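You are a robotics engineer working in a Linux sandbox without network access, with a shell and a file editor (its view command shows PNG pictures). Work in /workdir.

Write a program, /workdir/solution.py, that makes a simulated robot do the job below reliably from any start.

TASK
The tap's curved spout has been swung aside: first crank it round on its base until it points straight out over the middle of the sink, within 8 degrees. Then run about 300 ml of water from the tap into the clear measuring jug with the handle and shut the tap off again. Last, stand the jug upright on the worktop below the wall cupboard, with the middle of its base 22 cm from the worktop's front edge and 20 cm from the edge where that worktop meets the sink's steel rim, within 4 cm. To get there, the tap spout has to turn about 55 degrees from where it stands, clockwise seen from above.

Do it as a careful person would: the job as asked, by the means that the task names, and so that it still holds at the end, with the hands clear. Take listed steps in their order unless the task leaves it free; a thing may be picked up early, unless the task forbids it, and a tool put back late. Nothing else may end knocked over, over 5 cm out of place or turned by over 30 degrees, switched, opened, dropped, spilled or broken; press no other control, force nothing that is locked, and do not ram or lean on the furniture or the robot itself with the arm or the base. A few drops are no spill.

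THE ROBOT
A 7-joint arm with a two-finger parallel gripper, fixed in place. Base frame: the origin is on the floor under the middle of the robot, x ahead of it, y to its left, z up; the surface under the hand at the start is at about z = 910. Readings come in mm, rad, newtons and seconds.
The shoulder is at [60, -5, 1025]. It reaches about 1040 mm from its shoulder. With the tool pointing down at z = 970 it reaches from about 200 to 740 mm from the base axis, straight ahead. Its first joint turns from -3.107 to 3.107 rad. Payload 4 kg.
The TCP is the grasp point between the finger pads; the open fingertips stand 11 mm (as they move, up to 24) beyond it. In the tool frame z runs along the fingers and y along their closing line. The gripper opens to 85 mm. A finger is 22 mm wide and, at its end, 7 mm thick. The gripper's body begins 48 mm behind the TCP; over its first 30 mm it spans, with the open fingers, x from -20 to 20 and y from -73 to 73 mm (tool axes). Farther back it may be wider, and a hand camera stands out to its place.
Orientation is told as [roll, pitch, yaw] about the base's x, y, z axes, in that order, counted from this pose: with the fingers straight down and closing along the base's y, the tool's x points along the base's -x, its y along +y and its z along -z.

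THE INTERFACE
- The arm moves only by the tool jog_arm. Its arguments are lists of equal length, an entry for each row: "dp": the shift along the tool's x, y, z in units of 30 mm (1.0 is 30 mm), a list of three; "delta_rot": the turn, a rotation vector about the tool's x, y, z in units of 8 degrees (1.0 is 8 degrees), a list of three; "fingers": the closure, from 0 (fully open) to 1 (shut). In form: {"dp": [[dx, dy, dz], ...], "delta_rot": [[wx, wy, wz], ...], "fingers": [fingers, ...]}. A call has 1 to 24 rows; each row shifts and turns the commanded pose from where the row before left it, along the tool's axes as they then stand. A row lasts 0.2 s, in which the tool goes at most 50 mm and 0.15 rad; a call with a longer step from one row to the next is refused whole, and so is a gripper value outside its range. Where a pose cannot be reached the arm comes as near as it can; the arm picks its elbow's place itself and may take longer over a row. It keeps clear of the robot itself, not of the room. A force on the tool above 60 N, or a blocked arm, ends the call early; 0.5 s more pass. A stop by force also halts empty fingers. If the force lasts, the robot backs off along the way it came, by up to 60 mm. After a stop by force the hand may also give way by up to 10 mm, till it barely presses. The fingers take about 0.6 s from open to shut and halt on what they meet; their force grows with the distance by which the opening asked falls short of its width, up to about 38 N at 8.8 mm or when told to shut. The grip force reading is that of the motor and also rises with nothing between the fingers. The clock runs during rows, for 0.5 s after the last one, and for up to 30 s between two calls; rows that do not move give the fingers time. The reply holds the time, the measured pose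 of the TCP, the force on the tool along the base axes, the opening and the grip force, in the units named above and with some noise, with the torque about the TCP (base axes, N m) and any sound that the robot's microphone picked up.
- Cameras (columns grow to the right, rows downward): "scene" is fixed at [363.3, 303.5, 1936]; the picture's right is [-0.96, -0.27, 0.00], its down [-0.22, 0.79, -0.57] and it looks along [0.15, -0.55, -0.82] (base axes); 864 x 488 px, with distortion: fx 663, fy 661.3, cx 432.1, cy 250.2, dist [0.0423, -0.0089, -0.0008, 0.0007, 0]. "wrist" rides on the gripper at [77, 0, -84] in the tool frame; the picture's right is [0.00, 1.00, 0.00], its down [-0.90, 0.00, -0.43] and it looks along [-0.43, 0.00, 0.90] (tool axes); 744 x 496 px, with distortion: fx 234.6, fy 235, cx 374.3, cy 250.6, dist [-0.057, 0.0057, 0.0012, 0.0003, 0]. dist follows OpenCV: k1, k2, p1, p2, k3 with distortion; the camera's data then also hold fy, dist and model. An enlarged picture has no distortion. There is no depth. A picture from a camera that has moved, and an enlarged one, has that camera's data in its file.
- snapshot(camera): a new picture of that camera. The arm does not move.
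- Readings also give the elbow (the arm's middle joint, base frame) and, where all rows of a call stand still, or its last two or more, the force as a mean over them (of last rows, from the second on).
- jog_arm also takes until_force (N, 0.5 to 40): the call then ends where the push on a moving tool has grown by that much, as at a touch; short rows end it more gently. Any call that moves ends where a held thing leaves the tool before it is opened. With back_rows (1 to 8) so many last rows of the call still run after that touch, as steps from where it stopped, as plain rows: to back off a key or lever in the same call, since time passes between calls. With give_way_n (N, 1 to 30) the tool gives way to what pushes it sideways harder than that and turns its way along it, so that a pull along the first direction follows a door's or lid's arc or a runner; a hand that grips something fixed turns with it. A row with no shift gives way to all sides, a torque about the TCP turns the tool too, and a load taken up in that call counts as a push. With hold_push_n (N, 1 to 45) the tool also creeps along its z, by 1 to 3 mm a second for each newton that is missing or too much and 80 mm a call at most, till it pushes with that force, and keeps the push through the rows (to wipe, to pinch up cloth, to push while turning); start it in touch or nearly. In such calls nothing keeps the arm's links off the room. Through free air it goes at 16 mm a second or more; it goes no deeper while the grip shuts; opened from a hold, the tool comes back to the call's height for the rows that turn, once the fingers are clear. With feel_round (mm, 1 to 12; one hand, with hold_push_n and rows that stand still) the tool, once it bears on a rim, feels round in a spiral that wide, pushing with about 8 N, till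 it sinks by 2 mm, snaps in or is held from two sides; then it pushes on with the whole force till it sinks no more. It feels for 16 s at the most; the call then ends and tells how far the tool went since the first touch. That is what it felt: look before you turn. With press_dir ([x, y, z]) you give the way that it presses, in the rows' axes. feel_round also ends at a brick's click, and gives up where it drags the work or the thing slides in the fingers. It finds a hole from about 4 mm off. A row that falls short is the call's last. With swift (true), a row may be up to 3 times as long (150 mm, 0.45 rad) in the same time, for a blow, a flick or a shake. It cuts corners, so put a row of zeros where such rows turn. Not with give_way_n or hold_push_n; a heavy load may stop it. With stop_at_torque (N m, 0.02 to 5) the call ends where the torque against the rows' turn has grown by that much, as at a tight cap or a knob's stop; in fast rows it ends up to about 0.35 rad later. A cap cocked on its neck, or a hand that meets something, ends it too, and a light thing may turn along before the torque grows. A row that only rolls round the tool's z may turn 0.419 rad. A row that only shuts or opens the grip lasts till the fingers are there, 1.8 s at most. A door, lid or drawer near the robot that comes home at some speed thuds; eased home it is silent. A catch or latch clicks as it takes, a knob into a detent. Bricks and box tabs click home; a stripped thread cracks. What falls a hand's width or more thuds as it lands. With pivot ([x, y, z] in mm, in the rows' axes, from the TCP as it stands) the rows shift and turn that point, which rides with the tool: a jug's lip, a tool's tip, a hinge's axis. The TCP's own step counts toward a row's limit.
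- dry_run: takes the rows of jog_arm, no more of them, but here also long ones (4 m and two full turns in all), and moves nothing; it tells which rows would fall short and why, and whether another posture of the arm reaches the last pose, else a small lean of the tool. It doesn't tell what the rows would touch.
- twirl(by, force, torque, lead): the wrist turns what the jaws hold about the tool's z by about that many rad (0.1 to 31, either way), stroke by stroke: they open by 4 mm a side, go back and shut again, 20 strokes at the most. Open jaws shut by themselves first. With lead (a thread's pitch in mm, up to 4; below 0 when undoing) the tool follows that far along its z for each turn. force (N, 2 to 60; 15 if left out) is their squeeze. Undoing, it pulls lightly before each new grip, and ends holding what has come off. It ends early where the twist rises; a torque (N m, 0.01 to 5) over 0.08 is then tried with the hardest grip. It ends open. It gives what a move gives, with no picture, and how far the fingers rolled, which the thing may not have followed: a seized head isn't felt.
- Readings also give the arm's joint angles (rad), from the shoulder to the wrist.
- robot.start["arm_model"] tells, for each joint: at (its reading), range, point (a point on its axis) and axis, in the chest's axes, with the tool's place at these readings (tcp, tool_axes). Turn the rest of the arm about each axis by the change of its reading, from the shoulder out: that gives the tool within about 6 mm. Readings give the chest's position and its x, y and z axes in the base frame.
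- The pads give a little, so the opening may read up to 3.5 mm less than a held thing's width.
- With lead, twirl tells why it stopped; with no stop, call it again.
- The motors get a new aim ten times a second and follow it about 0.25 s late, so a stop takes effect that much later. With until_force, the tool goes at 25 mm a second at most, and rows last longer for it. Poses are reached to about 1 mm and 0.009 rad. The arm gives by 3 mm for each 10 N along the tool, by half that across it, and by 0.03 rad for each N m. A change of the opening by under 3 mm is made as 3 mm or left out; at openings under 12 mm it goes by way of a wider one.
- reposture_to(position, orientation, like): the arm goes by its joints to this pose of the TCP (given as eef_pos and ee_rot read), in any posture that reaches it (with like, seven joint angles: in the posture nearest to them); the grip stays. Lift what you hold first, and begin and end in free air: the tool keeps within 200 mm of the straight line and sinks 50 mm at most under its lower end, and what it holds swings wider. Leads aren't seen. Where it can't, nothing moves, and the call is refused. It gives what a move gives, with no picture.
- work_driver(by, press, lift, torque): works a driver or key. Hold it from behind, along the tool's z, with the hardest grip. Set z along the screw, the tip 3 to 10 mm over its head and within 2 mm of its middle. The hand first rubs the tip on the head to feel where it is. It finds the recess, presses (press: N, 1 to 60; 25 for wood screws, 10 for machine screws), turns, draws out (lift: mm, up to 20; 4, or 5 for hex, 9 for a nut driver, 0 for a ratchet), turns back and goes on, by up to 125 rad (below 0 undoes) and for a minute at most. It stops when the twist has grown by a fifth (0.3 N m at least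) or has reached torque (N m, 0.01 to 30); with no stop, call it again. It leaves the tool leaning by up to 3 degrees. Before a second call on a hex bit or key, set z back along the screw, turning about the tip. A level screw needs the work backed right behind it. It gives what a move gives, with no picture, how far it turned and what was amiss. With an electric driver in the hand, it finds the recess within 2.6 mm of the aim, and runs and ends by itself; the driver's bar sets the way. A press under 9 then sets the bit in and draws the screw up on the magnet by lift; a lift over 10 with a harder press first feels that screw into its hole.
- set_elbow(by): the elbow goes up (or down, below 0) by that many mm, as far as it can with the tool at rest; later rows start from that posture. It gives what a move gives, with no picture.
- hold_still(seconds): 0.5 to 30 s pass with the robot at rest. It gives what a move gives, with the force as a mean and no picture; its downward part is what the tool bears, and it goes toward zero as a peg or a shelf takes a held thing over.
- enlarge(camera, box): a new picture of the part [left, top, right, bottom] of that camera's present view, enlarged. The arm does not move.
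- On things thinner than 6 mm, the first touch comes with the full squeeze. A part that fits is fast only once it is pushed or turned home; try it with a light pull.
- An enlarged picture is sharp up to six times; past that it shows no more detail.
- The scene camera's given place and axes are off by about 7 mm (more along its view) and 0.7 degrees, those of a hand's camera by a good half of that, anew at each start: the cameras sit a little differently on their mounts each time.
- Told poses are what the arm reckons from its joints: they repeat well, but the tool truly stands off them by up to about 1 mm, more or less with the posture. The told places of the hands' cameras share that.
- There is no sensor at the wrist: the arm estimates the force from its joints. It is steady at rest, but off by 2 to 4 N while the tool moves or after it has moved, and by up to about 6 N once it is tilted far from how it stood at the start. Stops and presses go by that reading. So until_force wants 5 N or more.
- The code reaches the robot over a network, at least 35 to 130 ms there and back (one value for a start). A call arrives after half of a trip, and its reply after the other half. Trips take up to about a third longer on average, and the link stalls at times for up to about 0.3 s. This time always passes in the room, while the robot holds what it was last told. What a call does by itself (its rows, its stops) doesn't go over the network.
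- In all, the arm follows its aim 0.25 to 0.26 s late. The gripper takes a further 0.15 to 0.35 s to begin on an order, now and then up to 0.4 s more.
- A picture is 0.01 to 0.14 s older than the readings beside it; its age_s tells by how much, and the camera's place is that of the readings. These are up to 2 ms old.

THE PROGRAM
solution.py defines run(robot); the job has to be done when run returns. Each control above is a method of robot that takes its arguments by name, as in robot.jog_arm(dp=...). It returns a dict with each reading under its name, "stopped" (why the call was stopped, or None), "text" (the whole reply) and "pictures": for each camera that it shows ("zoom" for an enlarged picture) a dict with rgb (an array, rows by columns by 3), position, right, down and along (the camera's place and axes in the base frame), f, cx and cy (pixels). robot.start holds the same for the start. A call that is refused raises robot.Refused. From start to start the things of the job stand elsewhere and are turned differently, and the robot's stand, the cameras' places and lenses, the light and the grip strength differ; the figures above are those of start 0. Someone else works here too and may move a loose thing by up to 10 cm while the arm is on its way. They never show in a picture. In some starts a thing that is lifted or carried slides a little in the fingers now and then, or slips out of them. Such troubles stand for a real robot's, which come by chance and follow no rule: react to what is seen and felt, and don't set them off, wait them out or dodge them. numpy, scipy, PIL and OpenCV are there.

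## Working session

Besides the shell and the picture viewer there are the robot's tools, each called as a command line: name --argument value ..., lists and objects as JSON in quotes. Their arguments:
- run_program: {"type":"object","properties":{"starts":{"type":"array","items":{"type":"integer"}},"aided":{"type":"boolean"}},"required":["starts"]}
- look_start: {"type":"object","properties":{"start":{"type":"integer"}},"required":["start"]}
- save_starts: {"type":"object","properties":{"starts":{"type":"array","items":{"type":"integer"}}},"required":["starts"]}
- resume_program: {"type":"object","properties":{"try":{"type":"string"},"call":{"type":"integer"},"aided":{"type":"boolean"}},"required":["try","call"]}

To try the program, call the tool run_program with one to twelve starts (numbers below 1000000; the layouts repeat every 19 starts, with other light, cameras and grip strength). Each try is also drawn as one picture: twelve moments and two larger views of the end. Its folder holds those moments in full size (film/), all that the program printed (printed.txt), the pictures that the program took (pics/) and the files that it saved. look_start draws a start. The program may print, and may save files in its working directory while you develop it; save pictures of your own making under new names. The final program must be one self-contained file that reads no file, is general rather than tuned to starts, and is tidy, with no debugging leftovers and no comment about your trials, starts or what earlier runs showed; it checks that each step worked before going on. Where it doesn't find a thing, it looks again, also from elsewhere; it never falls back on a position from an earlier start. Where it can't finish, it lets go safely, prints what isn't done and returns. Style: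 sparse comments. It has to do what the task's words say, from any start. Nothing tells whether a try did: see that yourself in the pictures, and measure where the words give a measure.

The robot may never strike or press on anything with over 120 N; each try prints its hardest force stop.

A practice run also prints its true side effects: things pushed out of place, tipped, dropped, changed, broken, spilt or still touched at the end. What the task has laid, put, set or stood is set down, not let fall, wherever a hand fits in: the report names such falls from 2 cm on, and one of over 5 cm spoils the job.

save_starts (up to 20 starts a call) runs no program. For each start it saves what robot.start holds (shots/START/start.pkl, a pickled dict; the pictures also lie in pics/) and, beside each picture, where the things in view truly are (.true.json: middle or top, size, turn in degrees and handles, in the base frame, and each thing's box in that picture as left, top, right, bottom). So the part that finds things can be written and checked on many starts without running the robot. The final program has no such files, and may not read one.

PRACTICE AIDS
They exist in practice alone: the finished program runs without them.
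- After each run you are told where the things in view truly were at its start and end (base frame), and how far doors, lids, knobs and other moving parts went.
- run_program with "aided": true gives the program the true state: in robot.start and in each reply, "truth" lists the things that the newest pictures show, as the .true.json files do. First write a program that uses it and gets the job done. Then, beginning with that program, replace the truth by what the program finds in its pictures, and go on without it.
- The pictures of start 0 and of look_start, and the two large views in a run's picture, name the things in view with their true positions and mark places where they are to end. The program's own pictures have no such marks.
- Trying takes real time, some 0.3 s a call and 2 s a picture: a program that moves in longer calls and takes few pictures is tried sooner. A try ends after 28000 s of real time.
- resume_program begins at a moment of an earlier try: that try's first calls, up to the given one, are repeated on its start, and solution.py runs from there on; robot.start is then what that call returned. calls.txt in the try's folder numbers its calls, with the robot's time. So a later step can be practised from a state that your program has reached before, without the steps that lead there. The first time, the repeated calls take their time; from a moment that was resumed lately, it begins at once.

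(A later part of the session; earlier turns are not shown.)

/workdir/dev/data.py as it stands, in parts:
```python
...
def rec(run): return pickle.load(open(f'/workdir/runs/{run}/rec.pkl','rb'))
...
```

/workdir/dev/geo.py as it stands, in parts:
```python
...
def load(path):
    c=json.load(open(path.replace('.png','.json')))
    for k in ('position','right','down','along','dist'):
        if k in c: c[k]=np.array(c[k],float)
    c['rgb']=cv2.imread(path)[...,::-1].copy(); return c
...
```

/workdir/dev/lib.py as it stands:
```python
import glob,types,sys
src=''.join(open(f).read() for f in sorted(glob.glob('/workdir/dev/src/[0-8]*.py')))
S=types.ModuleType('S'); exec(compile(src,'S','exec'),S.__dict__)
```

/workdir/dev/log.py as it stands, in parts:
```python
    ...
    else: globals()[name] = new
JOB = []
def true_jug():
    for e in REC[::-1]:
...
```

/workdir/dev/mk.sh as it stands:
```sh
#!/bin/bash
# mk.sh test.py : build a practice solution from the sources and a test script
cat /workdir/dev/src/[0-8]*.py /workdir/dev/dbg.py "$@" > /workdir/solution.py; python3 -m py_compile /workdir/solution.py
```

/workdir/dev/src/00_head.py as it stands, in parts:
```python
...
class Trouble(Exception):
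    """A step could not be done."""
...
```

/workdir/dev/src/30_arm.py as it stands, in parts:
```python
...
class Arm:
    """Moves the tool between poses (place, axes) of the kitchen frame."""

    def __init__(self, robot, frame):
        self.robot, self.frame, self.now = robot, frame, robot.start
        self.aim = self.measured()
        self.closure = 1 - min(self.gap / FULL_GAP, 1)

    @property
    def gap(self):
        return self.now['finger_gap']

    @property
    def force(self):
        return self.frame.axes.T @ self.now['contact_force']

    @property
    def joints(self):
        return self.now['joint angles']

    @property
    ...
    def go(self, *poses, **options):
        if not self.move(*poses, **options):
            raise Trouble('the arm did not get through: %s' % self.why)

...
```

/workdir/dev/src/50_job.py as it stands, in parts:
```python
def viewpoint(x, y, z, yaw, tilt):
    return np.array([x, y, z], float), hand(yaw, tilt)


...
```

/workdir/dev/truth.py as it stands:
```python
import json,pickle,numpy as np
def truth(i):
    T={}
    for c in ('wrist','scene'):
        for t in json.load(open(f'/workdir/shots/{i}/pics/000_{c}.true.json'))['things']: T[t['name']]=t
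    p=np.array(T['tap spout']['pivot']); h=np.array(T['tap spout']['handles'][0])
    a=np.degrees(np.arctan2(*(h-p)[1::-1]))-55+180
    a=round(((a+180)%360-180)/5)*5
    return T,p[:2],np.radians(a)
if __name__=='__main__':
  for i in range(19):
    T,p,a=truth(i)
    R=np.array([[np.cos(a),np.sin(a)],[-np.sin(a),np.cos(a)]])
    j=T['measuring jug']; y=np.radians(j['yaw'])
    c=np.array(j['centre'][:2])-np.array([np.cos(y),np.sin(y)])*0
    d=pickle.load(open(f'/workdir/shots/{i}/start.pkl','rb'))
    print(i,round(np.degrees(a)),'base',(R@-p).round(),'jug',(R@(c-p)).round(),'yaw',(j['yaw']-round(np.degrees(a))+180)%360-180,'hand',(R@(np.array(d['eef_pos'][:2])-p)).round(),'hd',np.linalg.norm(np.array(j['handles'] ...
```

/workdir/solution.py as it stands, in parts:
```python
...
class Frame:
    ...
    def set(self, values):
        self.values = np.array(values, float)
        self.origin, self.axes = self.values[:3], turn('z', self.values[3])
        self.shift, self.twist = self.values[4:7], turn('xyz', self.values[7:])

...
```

```bash
cd /workdir/dev; cat ../runs/027_start5004/log.txt | cut -c1-110; echo; grep -A6 -B8 SLID ../runs/027_start7040/log.txt; echo; grep -A6 -B6 SLID ../runs/027_start7074/log.txt
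```

```text
spout 55.0 m2.7
UNWIND [1.1, 0.1, 0.4, 1.2, -0.0, 1.8, 0.1]
spout 1.5 m4.0
sight [-420, -250, 1200] ([-415, -464, 910], -143)
pick True at -47 tilt 25 gap 6.5 F 22.0
  held q0.98 drop 0 tilt 1 gap 6.5 
  held q0.53 drop -2 tilt 5 gap 6.1 
SLID
  down 3.1999999999999993 [0.4, 0.1, 2.6]
sight [-360, -40, 1000] NONE
sight [-300, -160, 970] ([-275, -5, 740], -34)
pick True at 77 tilt 35 gap 7.2 F 22.7
  held q0.98 drop 2 tilt 2 gap 7.2 
  held q0.96 drop 3 tilt 4 gap 6.1 
  down 4.100000000000001 [1.6, -0.5, 1.2]
sight [-360, -40, 1000] ([-189, -4, 740], -32)
stroke 20 +0.0
sight [-360, -40, 1000] ([-189, -5, 740], -32)
water 118
sight [-300, -160, 970] ([-188, -5, 740], -32)
water 118
stroke 20 +-0.0
sight [-360, -40, 1000] ([-189, -4, 740], -32)
water 237
sight [-300, -160, 970] ([-189, -6, 740], -32)
water 241
stroke 12 +-0.1
sight [-360, -40, 1000] ([-189, -4, 740], -33)
water 305
sight [-300, -160, 970] ([-189, -5, 740], -32)
water 303
MOVED
pick False at -47 tilt 25 gap 37.4 F 0.0
sight [-360, -40, 1000] ([-189, -4, 740], -33)
MOVED
pick True at -47 tilt 25 gap 6.5 F 22.9
  held q0.76 drop -2 tilt 2 gap 6.5 
  held q0.78 drop -0 tilt 2 gap 6.5 
  held q0.42 drop -2 tilt 3 gap 6.1 
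SLID
  down 0.0 [0.5, -1.3, -1.4]
sight [-360, -40, 1000] NONE
sight [-300, -160, 970] ([-278, -8, 740], -33)
pick True at -47 tilt 20 gap 6.1 F 22.5
  held q0.82 drop 17 tilt 3 gap 5.8 
SLID
  down 7.0 [1.5, -0.8, -0.3]
sight [-360, -40, 1000] NONE
sight [-300, -160, 970] ([-279, -3, 740], -33)
pick True at -47 tilt 20 gap 6.1 F 22.3
  held q0.80 drop 3 tilt 2 gap 6.1 
  held q0.71 drop -1 tilt 3 gap 6.1 
  held q0.64 drop 14 tilt 5 gap 5.8 
SLID
  down 0.09999999999999964 [1.1, -0.1, -2.7]
sight [-360, -40, 1000] NONE
sight [-300, -160, 970] ([-284, -4, 740], -30)
pick True at -47 tilt 20 gap 6.1 F 22.1
  held q0.87 drop 0 tilt 1 gap 6.1 
  held q0.78 drop 1 tilt 1 gap 6.1 
  held q0.64 drop -5 tilt 3 gap 6.1 
  held q1.00 drop -0 tilt 1 gap 5.8 
  down 0.40000000000000036 [1.7, -0.0, -1.8]
sight [-420, -250, 1200] ([-334, -470, 910], -122)
spout 1.5 m3.9

stroke 11 +-0.0
sight [-360, -40, 1000] ([-187, 3, 740], 179)
water 295
sight [-300, -160, 970] ([-186, 2, 740], 179)
water 301
pick True at 113 tilt 25 gap 6.1 F 37.5
  held q0.80 drop -1 tilt 2 gap 7.1 
  held q0.88 drop 9 tilt 2 gap 6.1 
SLID
  down -1.0 [-0.9, 1.1, -5.9]
sight [-360, -40, 1000] NONE
sight [-300, -160, 970] ([-274, -3, 740], 176)
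pick True at 113 tilt 20 gap 6.1 F 37.3
  held q0.88 drop 0 tilt 0 gap 6.1 
  held q0.92 drop 0 tilt 0 gap 6.1 

sight [-360, -40, 1000] ([-189, -3, 740], 54)
water 295
sight [-300, -160, 970] ([-188, -4, 740], 55)
water 299
pick True at -127 tilt 30 gap 5.2 F 28.9
  held q0.94 drop 9 tilt 2 gap 9.1 
SLID
  down -0.40000000000000036 [-0.2, 0.2, -3.2]
sight [-360, -40, 1000] ([-188, -3, 740], 53)
pick True at -117 tilt 30 gap 7.3 F 29.9
  held q0.91 drop 1 tilt 0 gap 7.3 
  held q0.98 drop 0 tilt 1 gap 7.3 
  held q0.75 drop 2 tilt 1 gap 7.3 
```

```bash
cd /workdir/dev; cat > final.py <<'E'
import glob,re,ast
parts=[open(f).read().strip('\n') for f in sorted(glob.glob('/workdir/dev/src/[0-8]*.py'))]
s='\n\n\n'.join(parts)+'\n'
open('/workdir/solution.py','w').write(s)
t=ast.parse(s)
names=set()
for n in t.body:
    if isinstance(n,ast.Assign):
        for x in ast.walk(n.targets[0]):
            if isinstance(x,ast.Name): names.add(x.id)
    if isinstance(n,(ast.FunctionDef,ast.ClassDef)): names.add(n.name)
    if isinstance(n,ast.ClassDef):
        names|={m.name for m in n.body if isinstance(m,ast.FunctionDef)}
print('unused',[n for n in names if len(re.findall(r'\b'+n+r'\b',s))<2])
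for i,l in enumerate(s.split('\n'),1):
    if len(l)>120: print(i,len(l),l)
print(len(s.split('\n')),'lines')
E
python3 final.py; python3 -m pyflakes /workdir/solution.py 2>&1 | head; python3 -m pycodestyle --max-line-length=120 /workdir/solution.py 2>&1 | head -5
```

```text
unused ['force']
549 122     """The tool in the jug's frame, pinching the rim `at` degrees from the handle on the hand's left (1) or right (-1)."""
669 121 SPOUT_VIEWS = [viewpoint(-350, 30, 1230, -15, 45), viewpoint(-320, -190, 1230, 5, 45), viewpoint(-360, -80, 1180, 0, 45)]
975 lines
python3.13: No module named pyflakes
python3.13: No module named pycodestyle
```

```bash
cd /workdir/dev; python3 - <<'E'
p='src/30_arm.py'; s=open(p).read()
s=s.replace("""    @property
    def force(self):
        return self.frame.axes.T @ self.now['contact_force']

""","")
s=s.replace("""    @property
    def why(self):
        return self.now['stopped'] or 'out of reach'

""","").replace("raise Trouble('the arm did not get through: %s' % self.why)","raise Trouble('the arm did not get through: %s' % (self.now['stopped'] or 'out of reach'))")
open(p,'w').write(s)
p='src/40_plan.py'; s=open(p).read()
s=s.replace('''"""The tool in the jug's frame, pinching the rim `at` degrees from the handle on the hand's left (1) or right (-1)."""''','''"""The tool in the jug's frame, pinching the rim `at` degrees from the handle on its left (side 1) or right (-1)."""''')
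open(p,'w').write(s)
p='src/50_job.py'; s=open(p).read()
s=s.replace("viewpoint(-320, -190, 1230, 5, 45), viewpoint(-360, -80, 1180, 0, 45)]","viewpoint(-320, -190, 1230, 5, 45),\n               viewpoint(-360, -80, 1180, 0, 45)]")
open(p,'w').write(s)
p='log.py'; s=open(p).read()
s=s.replace("JOB = []","JOB = []\nArm.force = property(lambda self: self.frame.axes.T @ self.now['contact_force'])")
open(p,'w').write(s)
E
python3 final.py; ./mk.sh log.py; df -h /workdir | tail -1
```

```text
unused []
968 lines
/dev/vda        252G  6.3G   75G   8% /
```

run_program --starts '[8101,8202,8303,8404,8505,8606,8707,8808,8909,9010,9111,9212]'

```text
start 8101: the program ran to its end; ended at 221 s after 116 calls; force stops 0; side effects: none; picture: runs/028_start8101/film.png
truly, at the start (base frame, mm): tap spout middle [691.0, 417.0, 1182.0], turned to 55.0 degrees (shut 0.0, open 60.0); measuring jug middle [711.0, -142.0, 982.0], turned -98.0 degrees; right sink unit worktop top [983.0, -152.0, 910.0], turned -45.0 degrees; dish brush middle [83.0, 564.0, 930.0], turned -145.0 degrees
truly, at the end (base frame, mm): tap spout middle [624.0, 437.0, 1182.0], turned to 1.3 degrees (shut 0.0, open 60.0); measuring jug middle [778.0, -86.0, 982.0], turned -78.0 degrees; right sink unit worktop top [983.0, -152.0, 910.0], turned -45.0 degrees; soap pump middle [961.0, 126.0, 1104.0], slid to -0.0 (shut 0.0, open 13.0); soap pump collar middle [967.0, 133.0, 997.0], turned 135.0 degrees; tap lever middle [720.0, 451.0, 982.0], turned to 0.0 degrees (shut 0.0, open 40.0)
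truly, parts that move: tap spout turns from 0 (shut) to 60 (open) degrees: 55 at the start, 1.3 to 55.3 on the way, 1.3 at the end; tap lever turns from 0 (shut) to 40 (open) degrees: -0 at the start, -0 to -0 on the way, 0 at the end; soap pump slides from 0 (shut) to 13 (open) mm: -0 at the start, -0 to -0 on the way, -0 at the end
The jug holds 302 ml.
Done.
a55.0 m2.5|a2.5 m3.7|UNW|s20 +0.2|w114|w118|s20 +-0.0|w237|w235|s12 +-0.2|w301|w303|a2.0 m3.4 none x0

start 8202: the program ran to its end; ended at 211 s after 114 calls; force stops 0; side effects: none; picture: runs/028_start8202/film.png
truly, at the start (base frame, mm): tap spout middle [691.0, 488.0, 1182.0], turned to 55.0 degrees (shut 0.0, open 60.0); measuring jug middle [765.0, 66.0, 982.0], turned -174.0 degrees; right sink unit worktop top [983.0, -81.0, 910.0], turned -45.0 degrees
truly, at the end (base frame, mm): tap spout middle [623.0, 509.0, 1182.0], turned to 0.6 degrees (shut 0.0, open 60.0); measuring jug middle [759.0, 1.0, 982.0], turned -179.0 degrees; right sink unit worktop top [983.0, -81.0, 910.0], turned -45.0 degrees; soap pump middle [961.0, 197.0, 1104.0], slid to -0.0 (shut 0.0, open 13.0); soap pump collar middle [967.0, 204.0, 997.0], turned 135.0 degrees; tap lever middle [720.0, 522.0, 982.0], turned to 0.0 degrees (shut 0.0, open 40.0)
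truly, parts that move: tap spout turns from 0 (shut) to 60 (open) degrees: 55 at the start, 0.6 to 55 on the way, 0.6 at the end; tap lever turns from 0 (shut) to 40 (open) degrees: -0 at the start, -0 to 0.1 on the way, 0 at the end; soap pump slides from 0 (shut) to 13 (open) mm: -0 at the start, -0 to -0 on the way, -0 at the end
The jug holds 298 ml.
Done.
a55.0 m3.4|a1.5 m3.9|UNW|s20 +0.3|w137|w133|s17 +-0.0|w237|w235|s12 +-0.2|w299|w297|a1.5 m3.7 none x0

start 8303: the program ran to its end; ended at 219 s after 124 calls; force stops 0; side effects: none; picture: runs/028_start8303/film.png
truly, at the start (base frame, mm): tap spout middle [733.0, -144.0, 1182.0], turned to 55.0 degrees (shut 0.0, open 60.0); measuring jug middle [492.0, -425.0, 982.0], turned -53.0 degrees; right sink unit worktop top [538.0, -752.0, 910.0], turned -90.0 degrees
truly, at the end (base frame, mm): tap spout middle [700.0, -82.0, 1182.0], turned to 1.7 degrees (shut 0.0, open 60.0); measuring jug middle [456.0, -565.0, 982.0], turned -62.0 degrees; right sink unit worktop top [538.0, -752.0, 910.0], turned -90.0 degrees; soap pump middle [719.0, -540.0, 1104.0], slid to -0.0 (shut 0.0, open 13.0); soap pump collar middle [728.0, -540.0, 997.0], turned 90.0 degrees; tap lever middle [778.0, -140.0, 982.0], turned to -0.0 degrees (shut 0.0, open 40.0)
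truly, parts that move: tap spout turns from 0 (shut) to 60 (open) degrees: 55 at the start, 1.7 to 55.3 on the way, 1.7 at the end; tap lever turns from 0 (shut) to 40 (open) degrees: -0 at the start, -0 to 0.1 on the way, -0 at the end; soap pump slides from 0 (shut) to 13 (open) mm: -0 at the start, -0 to -0 on the way, -0 at the end
The jug holds 299 ml.
Done.
a55.0 m2.6|UNW|a3.0 m4.1|MOVED|s20 +-0.0|w112|w114|s20 +0.3|w233|w231|s13 +-0.1|w301|w297|a3.0 m4.3 none x0

start 8404: the program ran to its end; ended at 223 s after 120 calls; force stops 0; side effects: none; picture: runs/028_start8404/film.png
truly, at the start (base frame, mm): tap spout middle [726.0, 452.0, 1182.0], turned to 55.0 degrees (shut 0.0, open 60.0); measuring jug middle [811.0, -19.0, 982.0], turned 31.0 degrees; right sink unit worktop top [1019.0, -116.0, 910.0], turned -45.0 degrees
truly, at the end (base frame, mm): tap spout middle [660.0, 472.0, 1182.0], turned to 2.2 degrees (shut 0.0, open 60.0); measuring jug middle [835.0, -44.0, 982.0], turned -14.0 degrees; right sink unit worktop top [1019.0, -116.0, 910.0], turned -45.0 degrees; soap pump middle [996.0, 162.0, 1104.0], slid to -0.0 (shut 0.0, open 13.0); soap pump collar middle [1003.0, 168.0, 997.0], turned 135.0 degrees; tap lever middle [755.0, 487.0, 982.0], turned to 0.0 degrees (shut 0.0, open 40.0)
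truly, parts that move: tap spout turns from 0 (shut) to 60 (open) degrees: 55 at the start, 2.2 to 56 on the way, 2.2 at the end; tap lever turns from 0 (shut) to 40 (open) degrees: -0 at the start, -0 to -0 on the way, 0 at the end; soap pump slides from 0 (shut) to 13 (open) mm: -0 at the start, -0 to -0 on the way, -0 at the end; top sink unit drawer slides from 0 (shut) to 475 (open) mm: 0 at the start, 0 to 0 on the way, 0 at the end
The jug holds 299 ml.
Done.
a55.0 m2.9|a3.5 m3.8|UNW|MOVED|s20 +0.3|w118|w122|s20 +0.3|w247|w247|s11 +0.1|w301|w297|a3.0 m3.5 none x0

start 8505: the program ran to its end; ended at 205 s after 114 calls; force stops 0; side effects: none; picture: runs/028_start8505/film.png
truly, at the start (base frame, mm): tap spout middle [733.0, -144.0, 1182.0], turned to 55.0 degrees (shut 0.0, open 60.0); measuring jug middle [504.0, -592.0, 982.0], turned -49.0 degrees; right sink unit worktop top [538.0, -752.0, 910.0], turned -90.0 degrees
truly, at the end (base frame, mm): tap spout middle [700.0, -80.0, 1182.0], turned to 0.3 degrees (shut 0.0, open 60.0); measuring jug middle [454.0, -572.0, 982.0], turned -73.0 degrees; right sink unit worktop top [538.0, -752.0, 910.0], turned -90.0 degrees; soap pump middle [719.0, -540.0, 1104.0], slid to -0.0 (shut 0.0, open 13.0); tap lever middle [778.0, -139.0, 982.0], turned to 0.0 degrees (shut 0.0, open 40.0); soap pump collar middle [728.0, -540.0, 997.0], turned 90.0 degrees
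truly, parts that move: tap spout turns from 0 (shut) to 60 (open) degrees: 55 at the start, 0.3 to 55 on the way, 0.3 at the end; tap lever turns from 0 (shut) to 40 (open) degrees: -0 at the start, -0 to -0 on the way, 0 at the end; soap pump slides from 0 (shut) to 13 (open) mm: -0 at the start, -0 to -0 on the way, -0 at the end
The jug holds 304 ml.
Done.
a55.0 m2.9|UNW|a1.5 m3.7|s20 +0.1|w114|w120|s20 +-0.0|w237|w239|s12 +-0.1|w303|w305|a1.0 m3.3 none x0

start 8606: the program ran to its end; ended at 209 s after 114 calls; force stops 0; side effects: none; picture: runs/028_start8606/film.png
truly, at the start (base frame, mm): tap spout middle [656.0, 452.0, 1182.0], turned to 55.0 degrees (shut 0.0, open 60.0); measuring jug middle [636.0, -74.0, 982.0], turned 43.0 degrees; right sink unit worktop top [948.0, -116.0, 910.0], turned -45.0 degrees
truly, at the end (base frame, mm): tap spout middle [587.0, 473.0, 1182.0], turned to 0.4 degrees (shut 0.0, open 60.0); measuring jug middle [763.0, -48.0, 982.0], turned -26.0 degrees; right sink unit worktop top [948.0, -116.0, 910.0], turned -45.0 degrees; soap pump middle [926.0, 162.0, 1104.0], slid to -0.0 (shut 0.0, open 13.0); soap pump collar middle [932.0, 168.0, 997.0], turned 135.0 degrees; tap lever middle [684.0, 487.0, 982.0], turned to 0.0 degrees (shut 0.0, open 40.0)
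truly, parts that move: tap spout turns from 0 (shut) to 60 (open) degrees: 55 at the start, 0.4 to 55 on the way, 0.4 at the end; tap lever turns from 0 (shut) to 40 (open) degrees: -0 at the start, -0 to 0.1 on the way, 0 at the end; soap pump slides from 0 (shut) to 13 (open) mm: -0 at the start, -0 to -0 on the way, -0 at the end; top sink unit drawer slides from 0 (shut) to 475 (open) mm: 0 at the start, 0 to 0 on the way, 0 at the end
The jug holds 302 ml.
Done.
a55.0 m2.6|a1.5 m3.9|UNW|s20 +0.7|w133|w137|s17 +-0.1|w231|w239|s12 +-0.1|w301|w303|a1.5 m3.4 none x0

start 8707: the program ran to its end; ended at 238 s after 130 calls; force stops 0; side effects: none; picture: runs/028_start8707/film.png
truly, at the start (base frame, mm): tap spout middle [783.0, -144.0, 1182.0], turned to 55.0 degrees (shut 0.0, open 60.0); measuring jug middle [534.0, -604.0, 982.0], turned -100.0 degrees; right sink unit worktop top [588.0, -752.0, 910.0], turned -90.0 degrees
truly, at the end (base frame, mm): tap spout middle [750.0, -79.0, 1182.0], turned to -0.3 degrees (shut 0.0, open 60.0); measuring jug middle [501.0, -563.0, 982.0], turned -92.0 degrees; right sink unit worktop top [588.0, -752.0, 910.0], turned -90.0 degrees; soap pump middle [769.0, -540.0, 1104.0], slid to -0.0 (shut 0.0, open 13.0); soap pump collar middle [778.0, -540.0, 997.0], turned 90.0 degrees; tap lever middle [828.0, -139.0, 982.0], turned to 0.0 degrees (shut 0.0, open 40.0)
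truly, parts that move: tap spout turns from 0 (shut) to 60 (open) degrees: 55 at the start, -0.3 to 55 on the way, -0.3 at the end; tap lever turns from 0 (shut) to 40 (open) degrees: -0 at the start, -0 to -0 on the way, 0 at the end; soap pump slides from 0 (shut) to 13 (open) mm: -0 at the start, -0 to -0 on the way, -0 at the end
The jug holds 300 ml.
Done.
a54.5 m2.7|a1.0 m4.0|UNW|MOVED|s20 +0.5|w141|w124|s18 +-0.0|w241|w229|s12 +-0.1|w305|w295|a1.0 m4.0 none x2

start 8808: the program ran to its end; ended at 217 s after 114 calls; force stops 0; side effects: none; picture: runs/028_start8808/film.png
truly, at the start (base frame, mm): tap spout middle [733.0, -94.0, 1182.0], turned to 55.0 degrees (shut 0.0, open 60.0); measuring jug middle [564.0, -449.0, 982.0], turned -169.0 degrees; right sink unit worktop top [538.0, -702.0, 910.0], turned -90.0 degrees
truly, at the end (base frame, mm): tap spout middle [700.0, -31.0, 1182.0], turned to 0.6 degrees (shut 0.0, open 60.0); measuring jug middle [434.0, -496.0, 982.0], turned 169.0 degrees; right sink unit worktop top [538.0, -702.0, 910.0], turned -90.0 degrees; soap pump middle [719.0, -490.0, 1104.0], slid to -0.0 (shut 0.0, open 13.0); soap pump collar middle [728.0, -490.0, 997.0], turned 90.0 degrees; tap lever middle [778.0, -90.0, 982.0], turned to 0.0 degrees (shut 0.0, open 40.0)
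truly, parts that move: tap spout turns from 0 (shut) to 60 (open) degrees: 55 at the start, 0.6 to 55 on the way, 0.6 at the end; tap lever turns from 0 (shut) to 40 (open) degrees: -0 at the start, -0 to 0.1 on the way, 0 at the end; soap pump slides from 0 (shut) to 13 (open) mm: -0 at the start, -0 to -0 on the way, -0 at the end
The jug holds 297 ml.
Done.
a55.0 m2.8|a2.0 m4.7|UNW|s20 +0.5|w127|w127|s19 +0.9|w255|w255|s9 +-0.1|w297|w297|a1.5 m4.2 none x0

start 8909: the program ran to its end; ended at 240 s after 118 calls; force stops 0; side effects: none; picture: runs/028_start8909/film.png
truly, at the start (base frame, mm): tap spout middle [783.0, 56.0, 1182.0], turned to 55.0 degrees (shut 0.0, open 60.0); measuring jug middle [610.0, -491.0, 982.0], turned -12.0 degrees
truly, at the end (base frame, mm): tap spout middle [750.0, 117.0, 1182.0], turned to 2.2 degrees (shut 0.0, open 60.0); measuring jug middle [517.0, -356.0, 982.0], turned -19.0 degrees; right sink unit worktop top [588.0, -552.0, 910.0], turned -90.0 degrees; soap pump middle [769.0, -340.0, 1104.0], slid to -0.0 (shut 0.0, open 13.0); soap pump collar middle [778.0, -340.0, 997.0], turned 90.0 degrees; tap lever middle [828.0, 61.0, 982.0], turned to -0.0 degrees (shut 0.0, open 40.0)
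truly, parts that move: tap spout turns from 0 (shut) to 60 (open) degrees: 55 at the start, 2.2 to 55.5 on the way, 2.2 at the end; tap lever turns from 0 (shut) to 40 (open) degrees: -0 at the start, -0 to -0 on the way, -0 at the end; soap pump slides from 0 (shut) to 13 (open) mm: -0 at the start, -0 to -0 on the way, -0 at the end; top sink unit drawer slides from 0 (shut) to 475 (open) mm: 0 at the start, 0 to 0 on the way, 0 at the end; second sink unit drawer slides from 0 (shut) to 475 (open) mm: 0 at the start, 0 to 0 on the way, 0 at the end
The jug holds 306 ml.
Done.
a55.0 m2.5|UNW|a3.0 m4.7|UNW|s20 +0.4|w129|w127|s18 +-0.1|w235|w239|s12 +-0.1|w307|w305|a3.0 m4.4 none x0

start 9010: the program ran to its end; ended at 222 s after 124 calls; force stops 0; side effects: none; picture: runs/028_start9010/film.png
truly, at the start (base frame, mm): tap spout middle [656.0, 452.0, 1182.0], turned to 55.0 degrees (shut 0.0, open 60.0); measuring jug middle [770.0, 128.0, 982.0], turned 50.0 degrees; right sink unit worktop top [948.0, -116.0, 910.0], turned -45.0 degrees; dish brush middle [48.0, 600.0, 930.0], turned -145.0 degrees
truly, at the end (base frame, mm): tap spout middle [588.0, 473.0, 1182.0], turned to 1.4 degrees (shut 0.0, open 60.0); measuring jug middle [756.0, -24.0, 982.0], turned 22.0 degrees; right sink unit worktop top [948.0, -116.0, 910.0], turned -45.0 degrees; soap pump middle [926.0, 162.0, 1104.0], slid to -0.0 (shut 0.0, open 13.0); soap pump collar middle [932.0, 168.0, 997.0], turned 135.0 degrees; tap lever middle [684.0, 487.0, 982.0], turned to -0.0 degrees (shut 0.0, open 40.0)
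truly, parts that move: tap spout turns from 0 (shut) to 60 (open) degrees: 55 at the start, 1.3 to 55 on the way, 1.4 at the end; tap lever turns from 0 (shut) to 40 (open) degrees: -0 at the start, -0 to 0.1 on the way, -0 at the end; soap pump slides from 0 (shut) to 13 (open) mm: -0 at the start, -0 to -0 on the way, -0 at the end
The jug holds 296 ml.
Done.
a55.0 m2.6|a2.5 m4.2|UNW|MOVED|s20 +0.8|w118|w127|s20 +1.5|w267|w275|s7 +-0.2|w293|w299|SLID|a2.5 m4.0 none x0

start 9111: the program ran to its end; ended at 226 s after 118 calls; force stops 0; side effects: none; picture: runs/028_start9111/film.png
truly, at the start (base frame, mm): tap spout middle [733.0, -94.0, 1182.0], turned to 55.0 degrees (shut 0.0, open 60.0); measuring jug middle [451.0, -439.0, 982.0], turned 65.0 degrees; right sink unit worktop top [538.0, -702.0, 910.0], turned -90.0 degrees
truly, at the end (base frame, mm): tap spout middle [700.0, -31.0, 1182.0], turned to 0.7 degrees (shut 0.0, open 60.0); measuring jug middle [445.0, -487.0, 982.0], turned 110.0 degrees; right sink unit worktop top [538.0, -702.0, 910.0], turned -90.0 degrees; soap pump middle [719.0, -490.0, 1104.0], slid to -0.0 (shut 0.0, open 13.0); soap pump collar middle [728.0, -490.0, 997.0], turned 90.0 degrees; tap lever middle [778.0, -89.0, 982.0], turned to -0.0 degrees (shut 0.0, open 40.0)
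truly, parts that move: tap spout turns from 0 (shut) to 60 (open) degrees: 55 at the start, 0.7 to 55 on the way, 0.7 at the end; tap lever turns from 0 (shut) to 40 (open) degrees: -0 at the start, -0 to -0 on the way, -0 at the end; soap pump slides from 0 (shut) to 13 (open) mm: -0 at the start, -0 to -0 on the way, -0 at the end
The jug holds 297 ml.
Done.
a55.0 m3.0|a2.0 m3.3|UNW|s20 +0.5|w122|w122|s20 +1.0|w249|w251|s10 +-0.0|w299|w295|HALT stopped in row 6: the arm was blocked (arm near the rob|UNW|a1.5 m3.8 none x0

start 9212: the program ran to its end; ended at 219 s after 114 calls; force stops 0; side effects: none; picture: runs/028_start9212/film.png
truly, at the start (base frame, mm): tap spout middle [691.0, 488.0, 1182.0], turned to 55.0 degrees (shut 0.0, open 60.0); measuring jug middle [775.0, 5.0, 982.0], turned 33.0 degrees; right sink unit worktop top [983.0, -81.0, 910.0], turned -45.0 degrees
truly, at the end (base frame, mm): tap spout middle [624.0, 508.0, 1182.0], turned to 1.2 degrees (shut 0.0, open 60.0); measuring jug middle [794.0, 2.0, 982.0], turned 9.0 degrees; right sink unit worktop top [983.0, -81.0, 910.0], turned -45.0 degrees; soap pump middle [961.0, 197.0, 1104.0], slid to -0.0 (shut 0.0, open 13.0); soap pump collar middle [967.0, 204.0, 997.0], turned 135.0 degrees; tap lever middle [720.0, 522.0, 982.0], turned to 0.0 degrees (shut 0.0, open 40.0)
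truly, parts that move: tap spout turns from 0 (shut) to 60 (open) degrees: 55 at the start, 1.2 to 55.4 on the way, 1.2 at the end; tap lever turns from 0 (shut) to 40 (open) degrees: -0 at the start, -0 to 0.1 on the way, 0 at the end; soap pump slides from 0 (shut) to 13 (open) mm: -0 at the start, -0 to -0 on the way, -0 at the end
The jug holds 306 ml.
Done.
a55.0 m2.7|a2.0 m4.3|UNW|s20 +0.5|w129|w135|s18 +0.1|w229|w239|s12 +-0.1|w305|w307|a2.0 m3.9 none x0
```

```bash
cd /workdir/dev; tail -12 ../runs/028_start9111/log.txt; grep -h "HALT" ../runs/0{17,18,19,21,27,28}*/log.txt | cut -c1-230; python3 - <<'E'
from data import *
R=rec('028_start9111')
for i,e in enumerate(R):
    if e[3].get('stopped') and 'blocked' in str(e[3]['stopped']):
        for k in range(i-4,i+6):
            r=R[k][3]
            if 'joint angles' in r: print(k,R[k][1],np.round(r['eef_pos']),np.round(r['joint angles'],2),r['elbow'],r['contact_force'],r['stopped'])
        print(e[3]['text'][:900])
E
```

```text
sight [-300, -160, 970] ([-195, -3, 740], -175)
water 295
pick True at 113 tilt 30 gap 6.4 F 26.6
  held q0.88 drop -0 tilt 2 gap 6.4 
  held q0.96 drop 3 tilt 1 gap 6.4 
  held q0.65 drop -0 tilt 5 gap 6.0 
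  held q0.98 drop 0 tilt 0 gap 6.0 
  down 0.1999999999999993 [-1.1, 0.6, -2.1]
sight [-420, -250, 1200] ([-330, -471, 910], 109)
HALT stopped in row 6: the arm was blocked (arm near the robot's body); the commanded pose is now the measured one [-394, -146, 1210] [-0.8, 0.5, 0.1] [-0.6, -0.3, -0.1, 1.8, 0.0, 1.0, -0.0]
UNWIND [-0.3, 0.1, -0.3, 1.2, 0.0, 1.8, 0.0]
spout 1.5 m3.8
HALT stopped in row 5: the held thing left the tool; the commanded pose is now the measured one [-264, -60, 1011] [0.1, 0.2, -0.7] [-0.6, 0.2, -0.0, 1.8, -0.5, 0.9, 1.0]
HALT stopped in row 6: the arm was blocked (arm near the robot's body); the commanded pose is now the measured one [-394, -146, 1210] [-0.8, 0.5, 0.1] [-0.6, -0.3, -0.1, 1.8, 0.0, 1.0, -0.0]
121 jog_arm [ 376. -513. 1109.] [-1.08  0.35  0.09  1.36 -0.33  0.98  0.48] [124.9, -132.1, 1418.9] [0.6, -0.5, -0.1] None
122 jog_arm [ 358. -279. 1199.] [-0.87 -0.2  -0.05  1.73 -0.09  1.    0.14] [1.1, 62.1, 1437.0] [1.0, 0.4, 0.1] None
125 jog_arm [ 384. -176. 1209.] [-0.55 -0.34 -0.05  1.82  0.01  0.98 -0.04] [-61.1, 67.9, 1422.0] [-0.8, 0.5, 0.1] stopped in row 6: the arm was blocked (arm near the robot's body); the commanded pose is now the measured one
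126 jog_arm [ 405.  -20. 1215.] [-0.3   0.11 -0.28  1.2   0.03  1.83  0.02] [101.2, -18.1, 1443.3] [0.4, -0.1, 0.4] None
127 set_elbow [ 405.  -20. 1215.] [-0.3   0.11 -0.28  1.2   0.03  1.83  0.02] [101.2, -18.1, 1443.3] [0.3, -0.3, 0.4] None
128 reposture_to [ 405.  -20. 1215.] [-0.07  0.1  -0.01  1.21  0.    1.83  0.06] [101.0, -8.1, 1443.0] [0.4, 0.5, 0.8] None
129 jog_arm [ 427.    0. 1231.] [-0.11 -0.37 -0.23  1.82  0.24  0.96 -0.46] [-94.0, 10.7, 1416.0] [-0.7, -1.1, -0.2] None
time_s: 215.6
eef_pos: [384.0, -176.1, 1209.2]
ee_rot: [-0.005, 0.679, 2.599]
contact_force: [-0.8, 0.5, 0.1]
torque: [0.15, -0.12, -0.13]
finger_gap: 38.0
gripper_force: 0.0
joint angles: [-0.553, -0.335, -0.052, 1.817, 0.009, 0.981, -0.045]
elbow: [-61.1, 67.9, 1422.0]
joints allow a turn about the tool's z of: [0.0, -4.363]
chest position: [0.2, 0.1, 1024.9]
chest axes: [[1.0, 0.0, 0.0], [0.0, 1.0, 0.0001], [0.0, -0.0001, 1.0]]
stops so far: 1
stopped in row 6: the arm was blocked (arm near the robot's body); the commanded pose is now the measured one
```

```bash
cd /workdir/dev; python3 - <<'E'
import pickle,numpy as np,cv2,os
rows=[]
for s in sorted(int(x) for x in os.listdir('../shots')):
    if s<100: continue
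    d=pickle.load(open(f'../shots/{s}/start.pkl','rb')); im=np.asarray(d['pictures']['wrist']['rgb']).astype(np.float32)
    g=im.mean(2); top=g[:280]
    hp=g-cv2.GaussianBlur(g,(0,0),1.2)
    noise=np.median(np.abs(hp[:280]))/np.median(top)*100
    gr=np.hypot(cv2.Sobel(g,-1,1,0),cv2.Sobel(g,-1,0,1)); g2=cv2.GaussianBlur(g,(0,0),1.5); gr2=np.hypot(cv2.Sobel(g2,-1,1,0),cv2.Sobel(g2,-1,0,1))
    m=gr2>np.percentile(gr2,98); sharp=gr[m].mean()/gr2[m].mean()
    c=im[:280].reshape(-1,3).mean(0)
    rows.append((s,s%19,np.percentile(top,80),noise,sharp,np.log(c[2]/c[0]),(im.min(2)>=250).mean()))
A=np.array(rows)
for k,n in ((2,'bright'),(3,'noise'),(4,'sharp'),(5,'cast'),(6,'sat')):
    o=np.argsort(A[:,k]); print(n,[(int(A[i,0]),round(A[i,k],2)) for i in o[:4]],'...',round(np.median(A[:,k]),2),[(int(A[i,0]),round(A[i,k],2)) for i in o[-4:]])
E
```

```text
bright [(7060, np.float64(68.33)), (7042, np.float64(77.0)), (7008, np.float64(87.33)), (7066, np.float64(88.0))] ... 125.67 [(7010, np.float64(166.67)), (7013, np.float64(169.67)), (7003, np.float64(176.33)), (7090, np.float64(196.33))]
noise [(7090, np.float64(0.45)), (7026, np.float64(0.49)), (7009, np.float64(0.51)), (7012, np.float64(0.51))] ... 1.04 [(7066, np.float64(2.21)), (7029, np.float64(2.27)), (7063, np.float64(2.33)), (7027, np.float64(2.75))]
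sharp [(7048, np.float64(1.33)), (7053, np.float64(1.37)), (7026, np.float64(1.39)), (7063, np.float64(1.4))] ... 1.55 [(7021, np.float64(1.71)), (7047, np.float64(1.73)), (7043, np.float64(1.75)), (7046, np.float64(1.8))]
cast [(7047, np.float64(-0.12)), (7091, np.float64(-0.09)), (7044, np.float64(-0.05)), (7096, np.float64(-0.04))] ... 0.09 [(7054, np.float64(0.22)), (7068, np.float64(0.24)), (7040, np.float64(0.25)), (7076, np.float64(0.26))]
sat [(7002, np.float64(0.0)), (7005, np.float64(0.0)), (7008, np.float64(0.0)), (7023, np.float64(0.0))] ... 0.0 [(7009, np.float64(0.03)), (7003, np.float64(0.03)), (7090, np.float64(0.03)), (7013, np.float64(0.03))]
```

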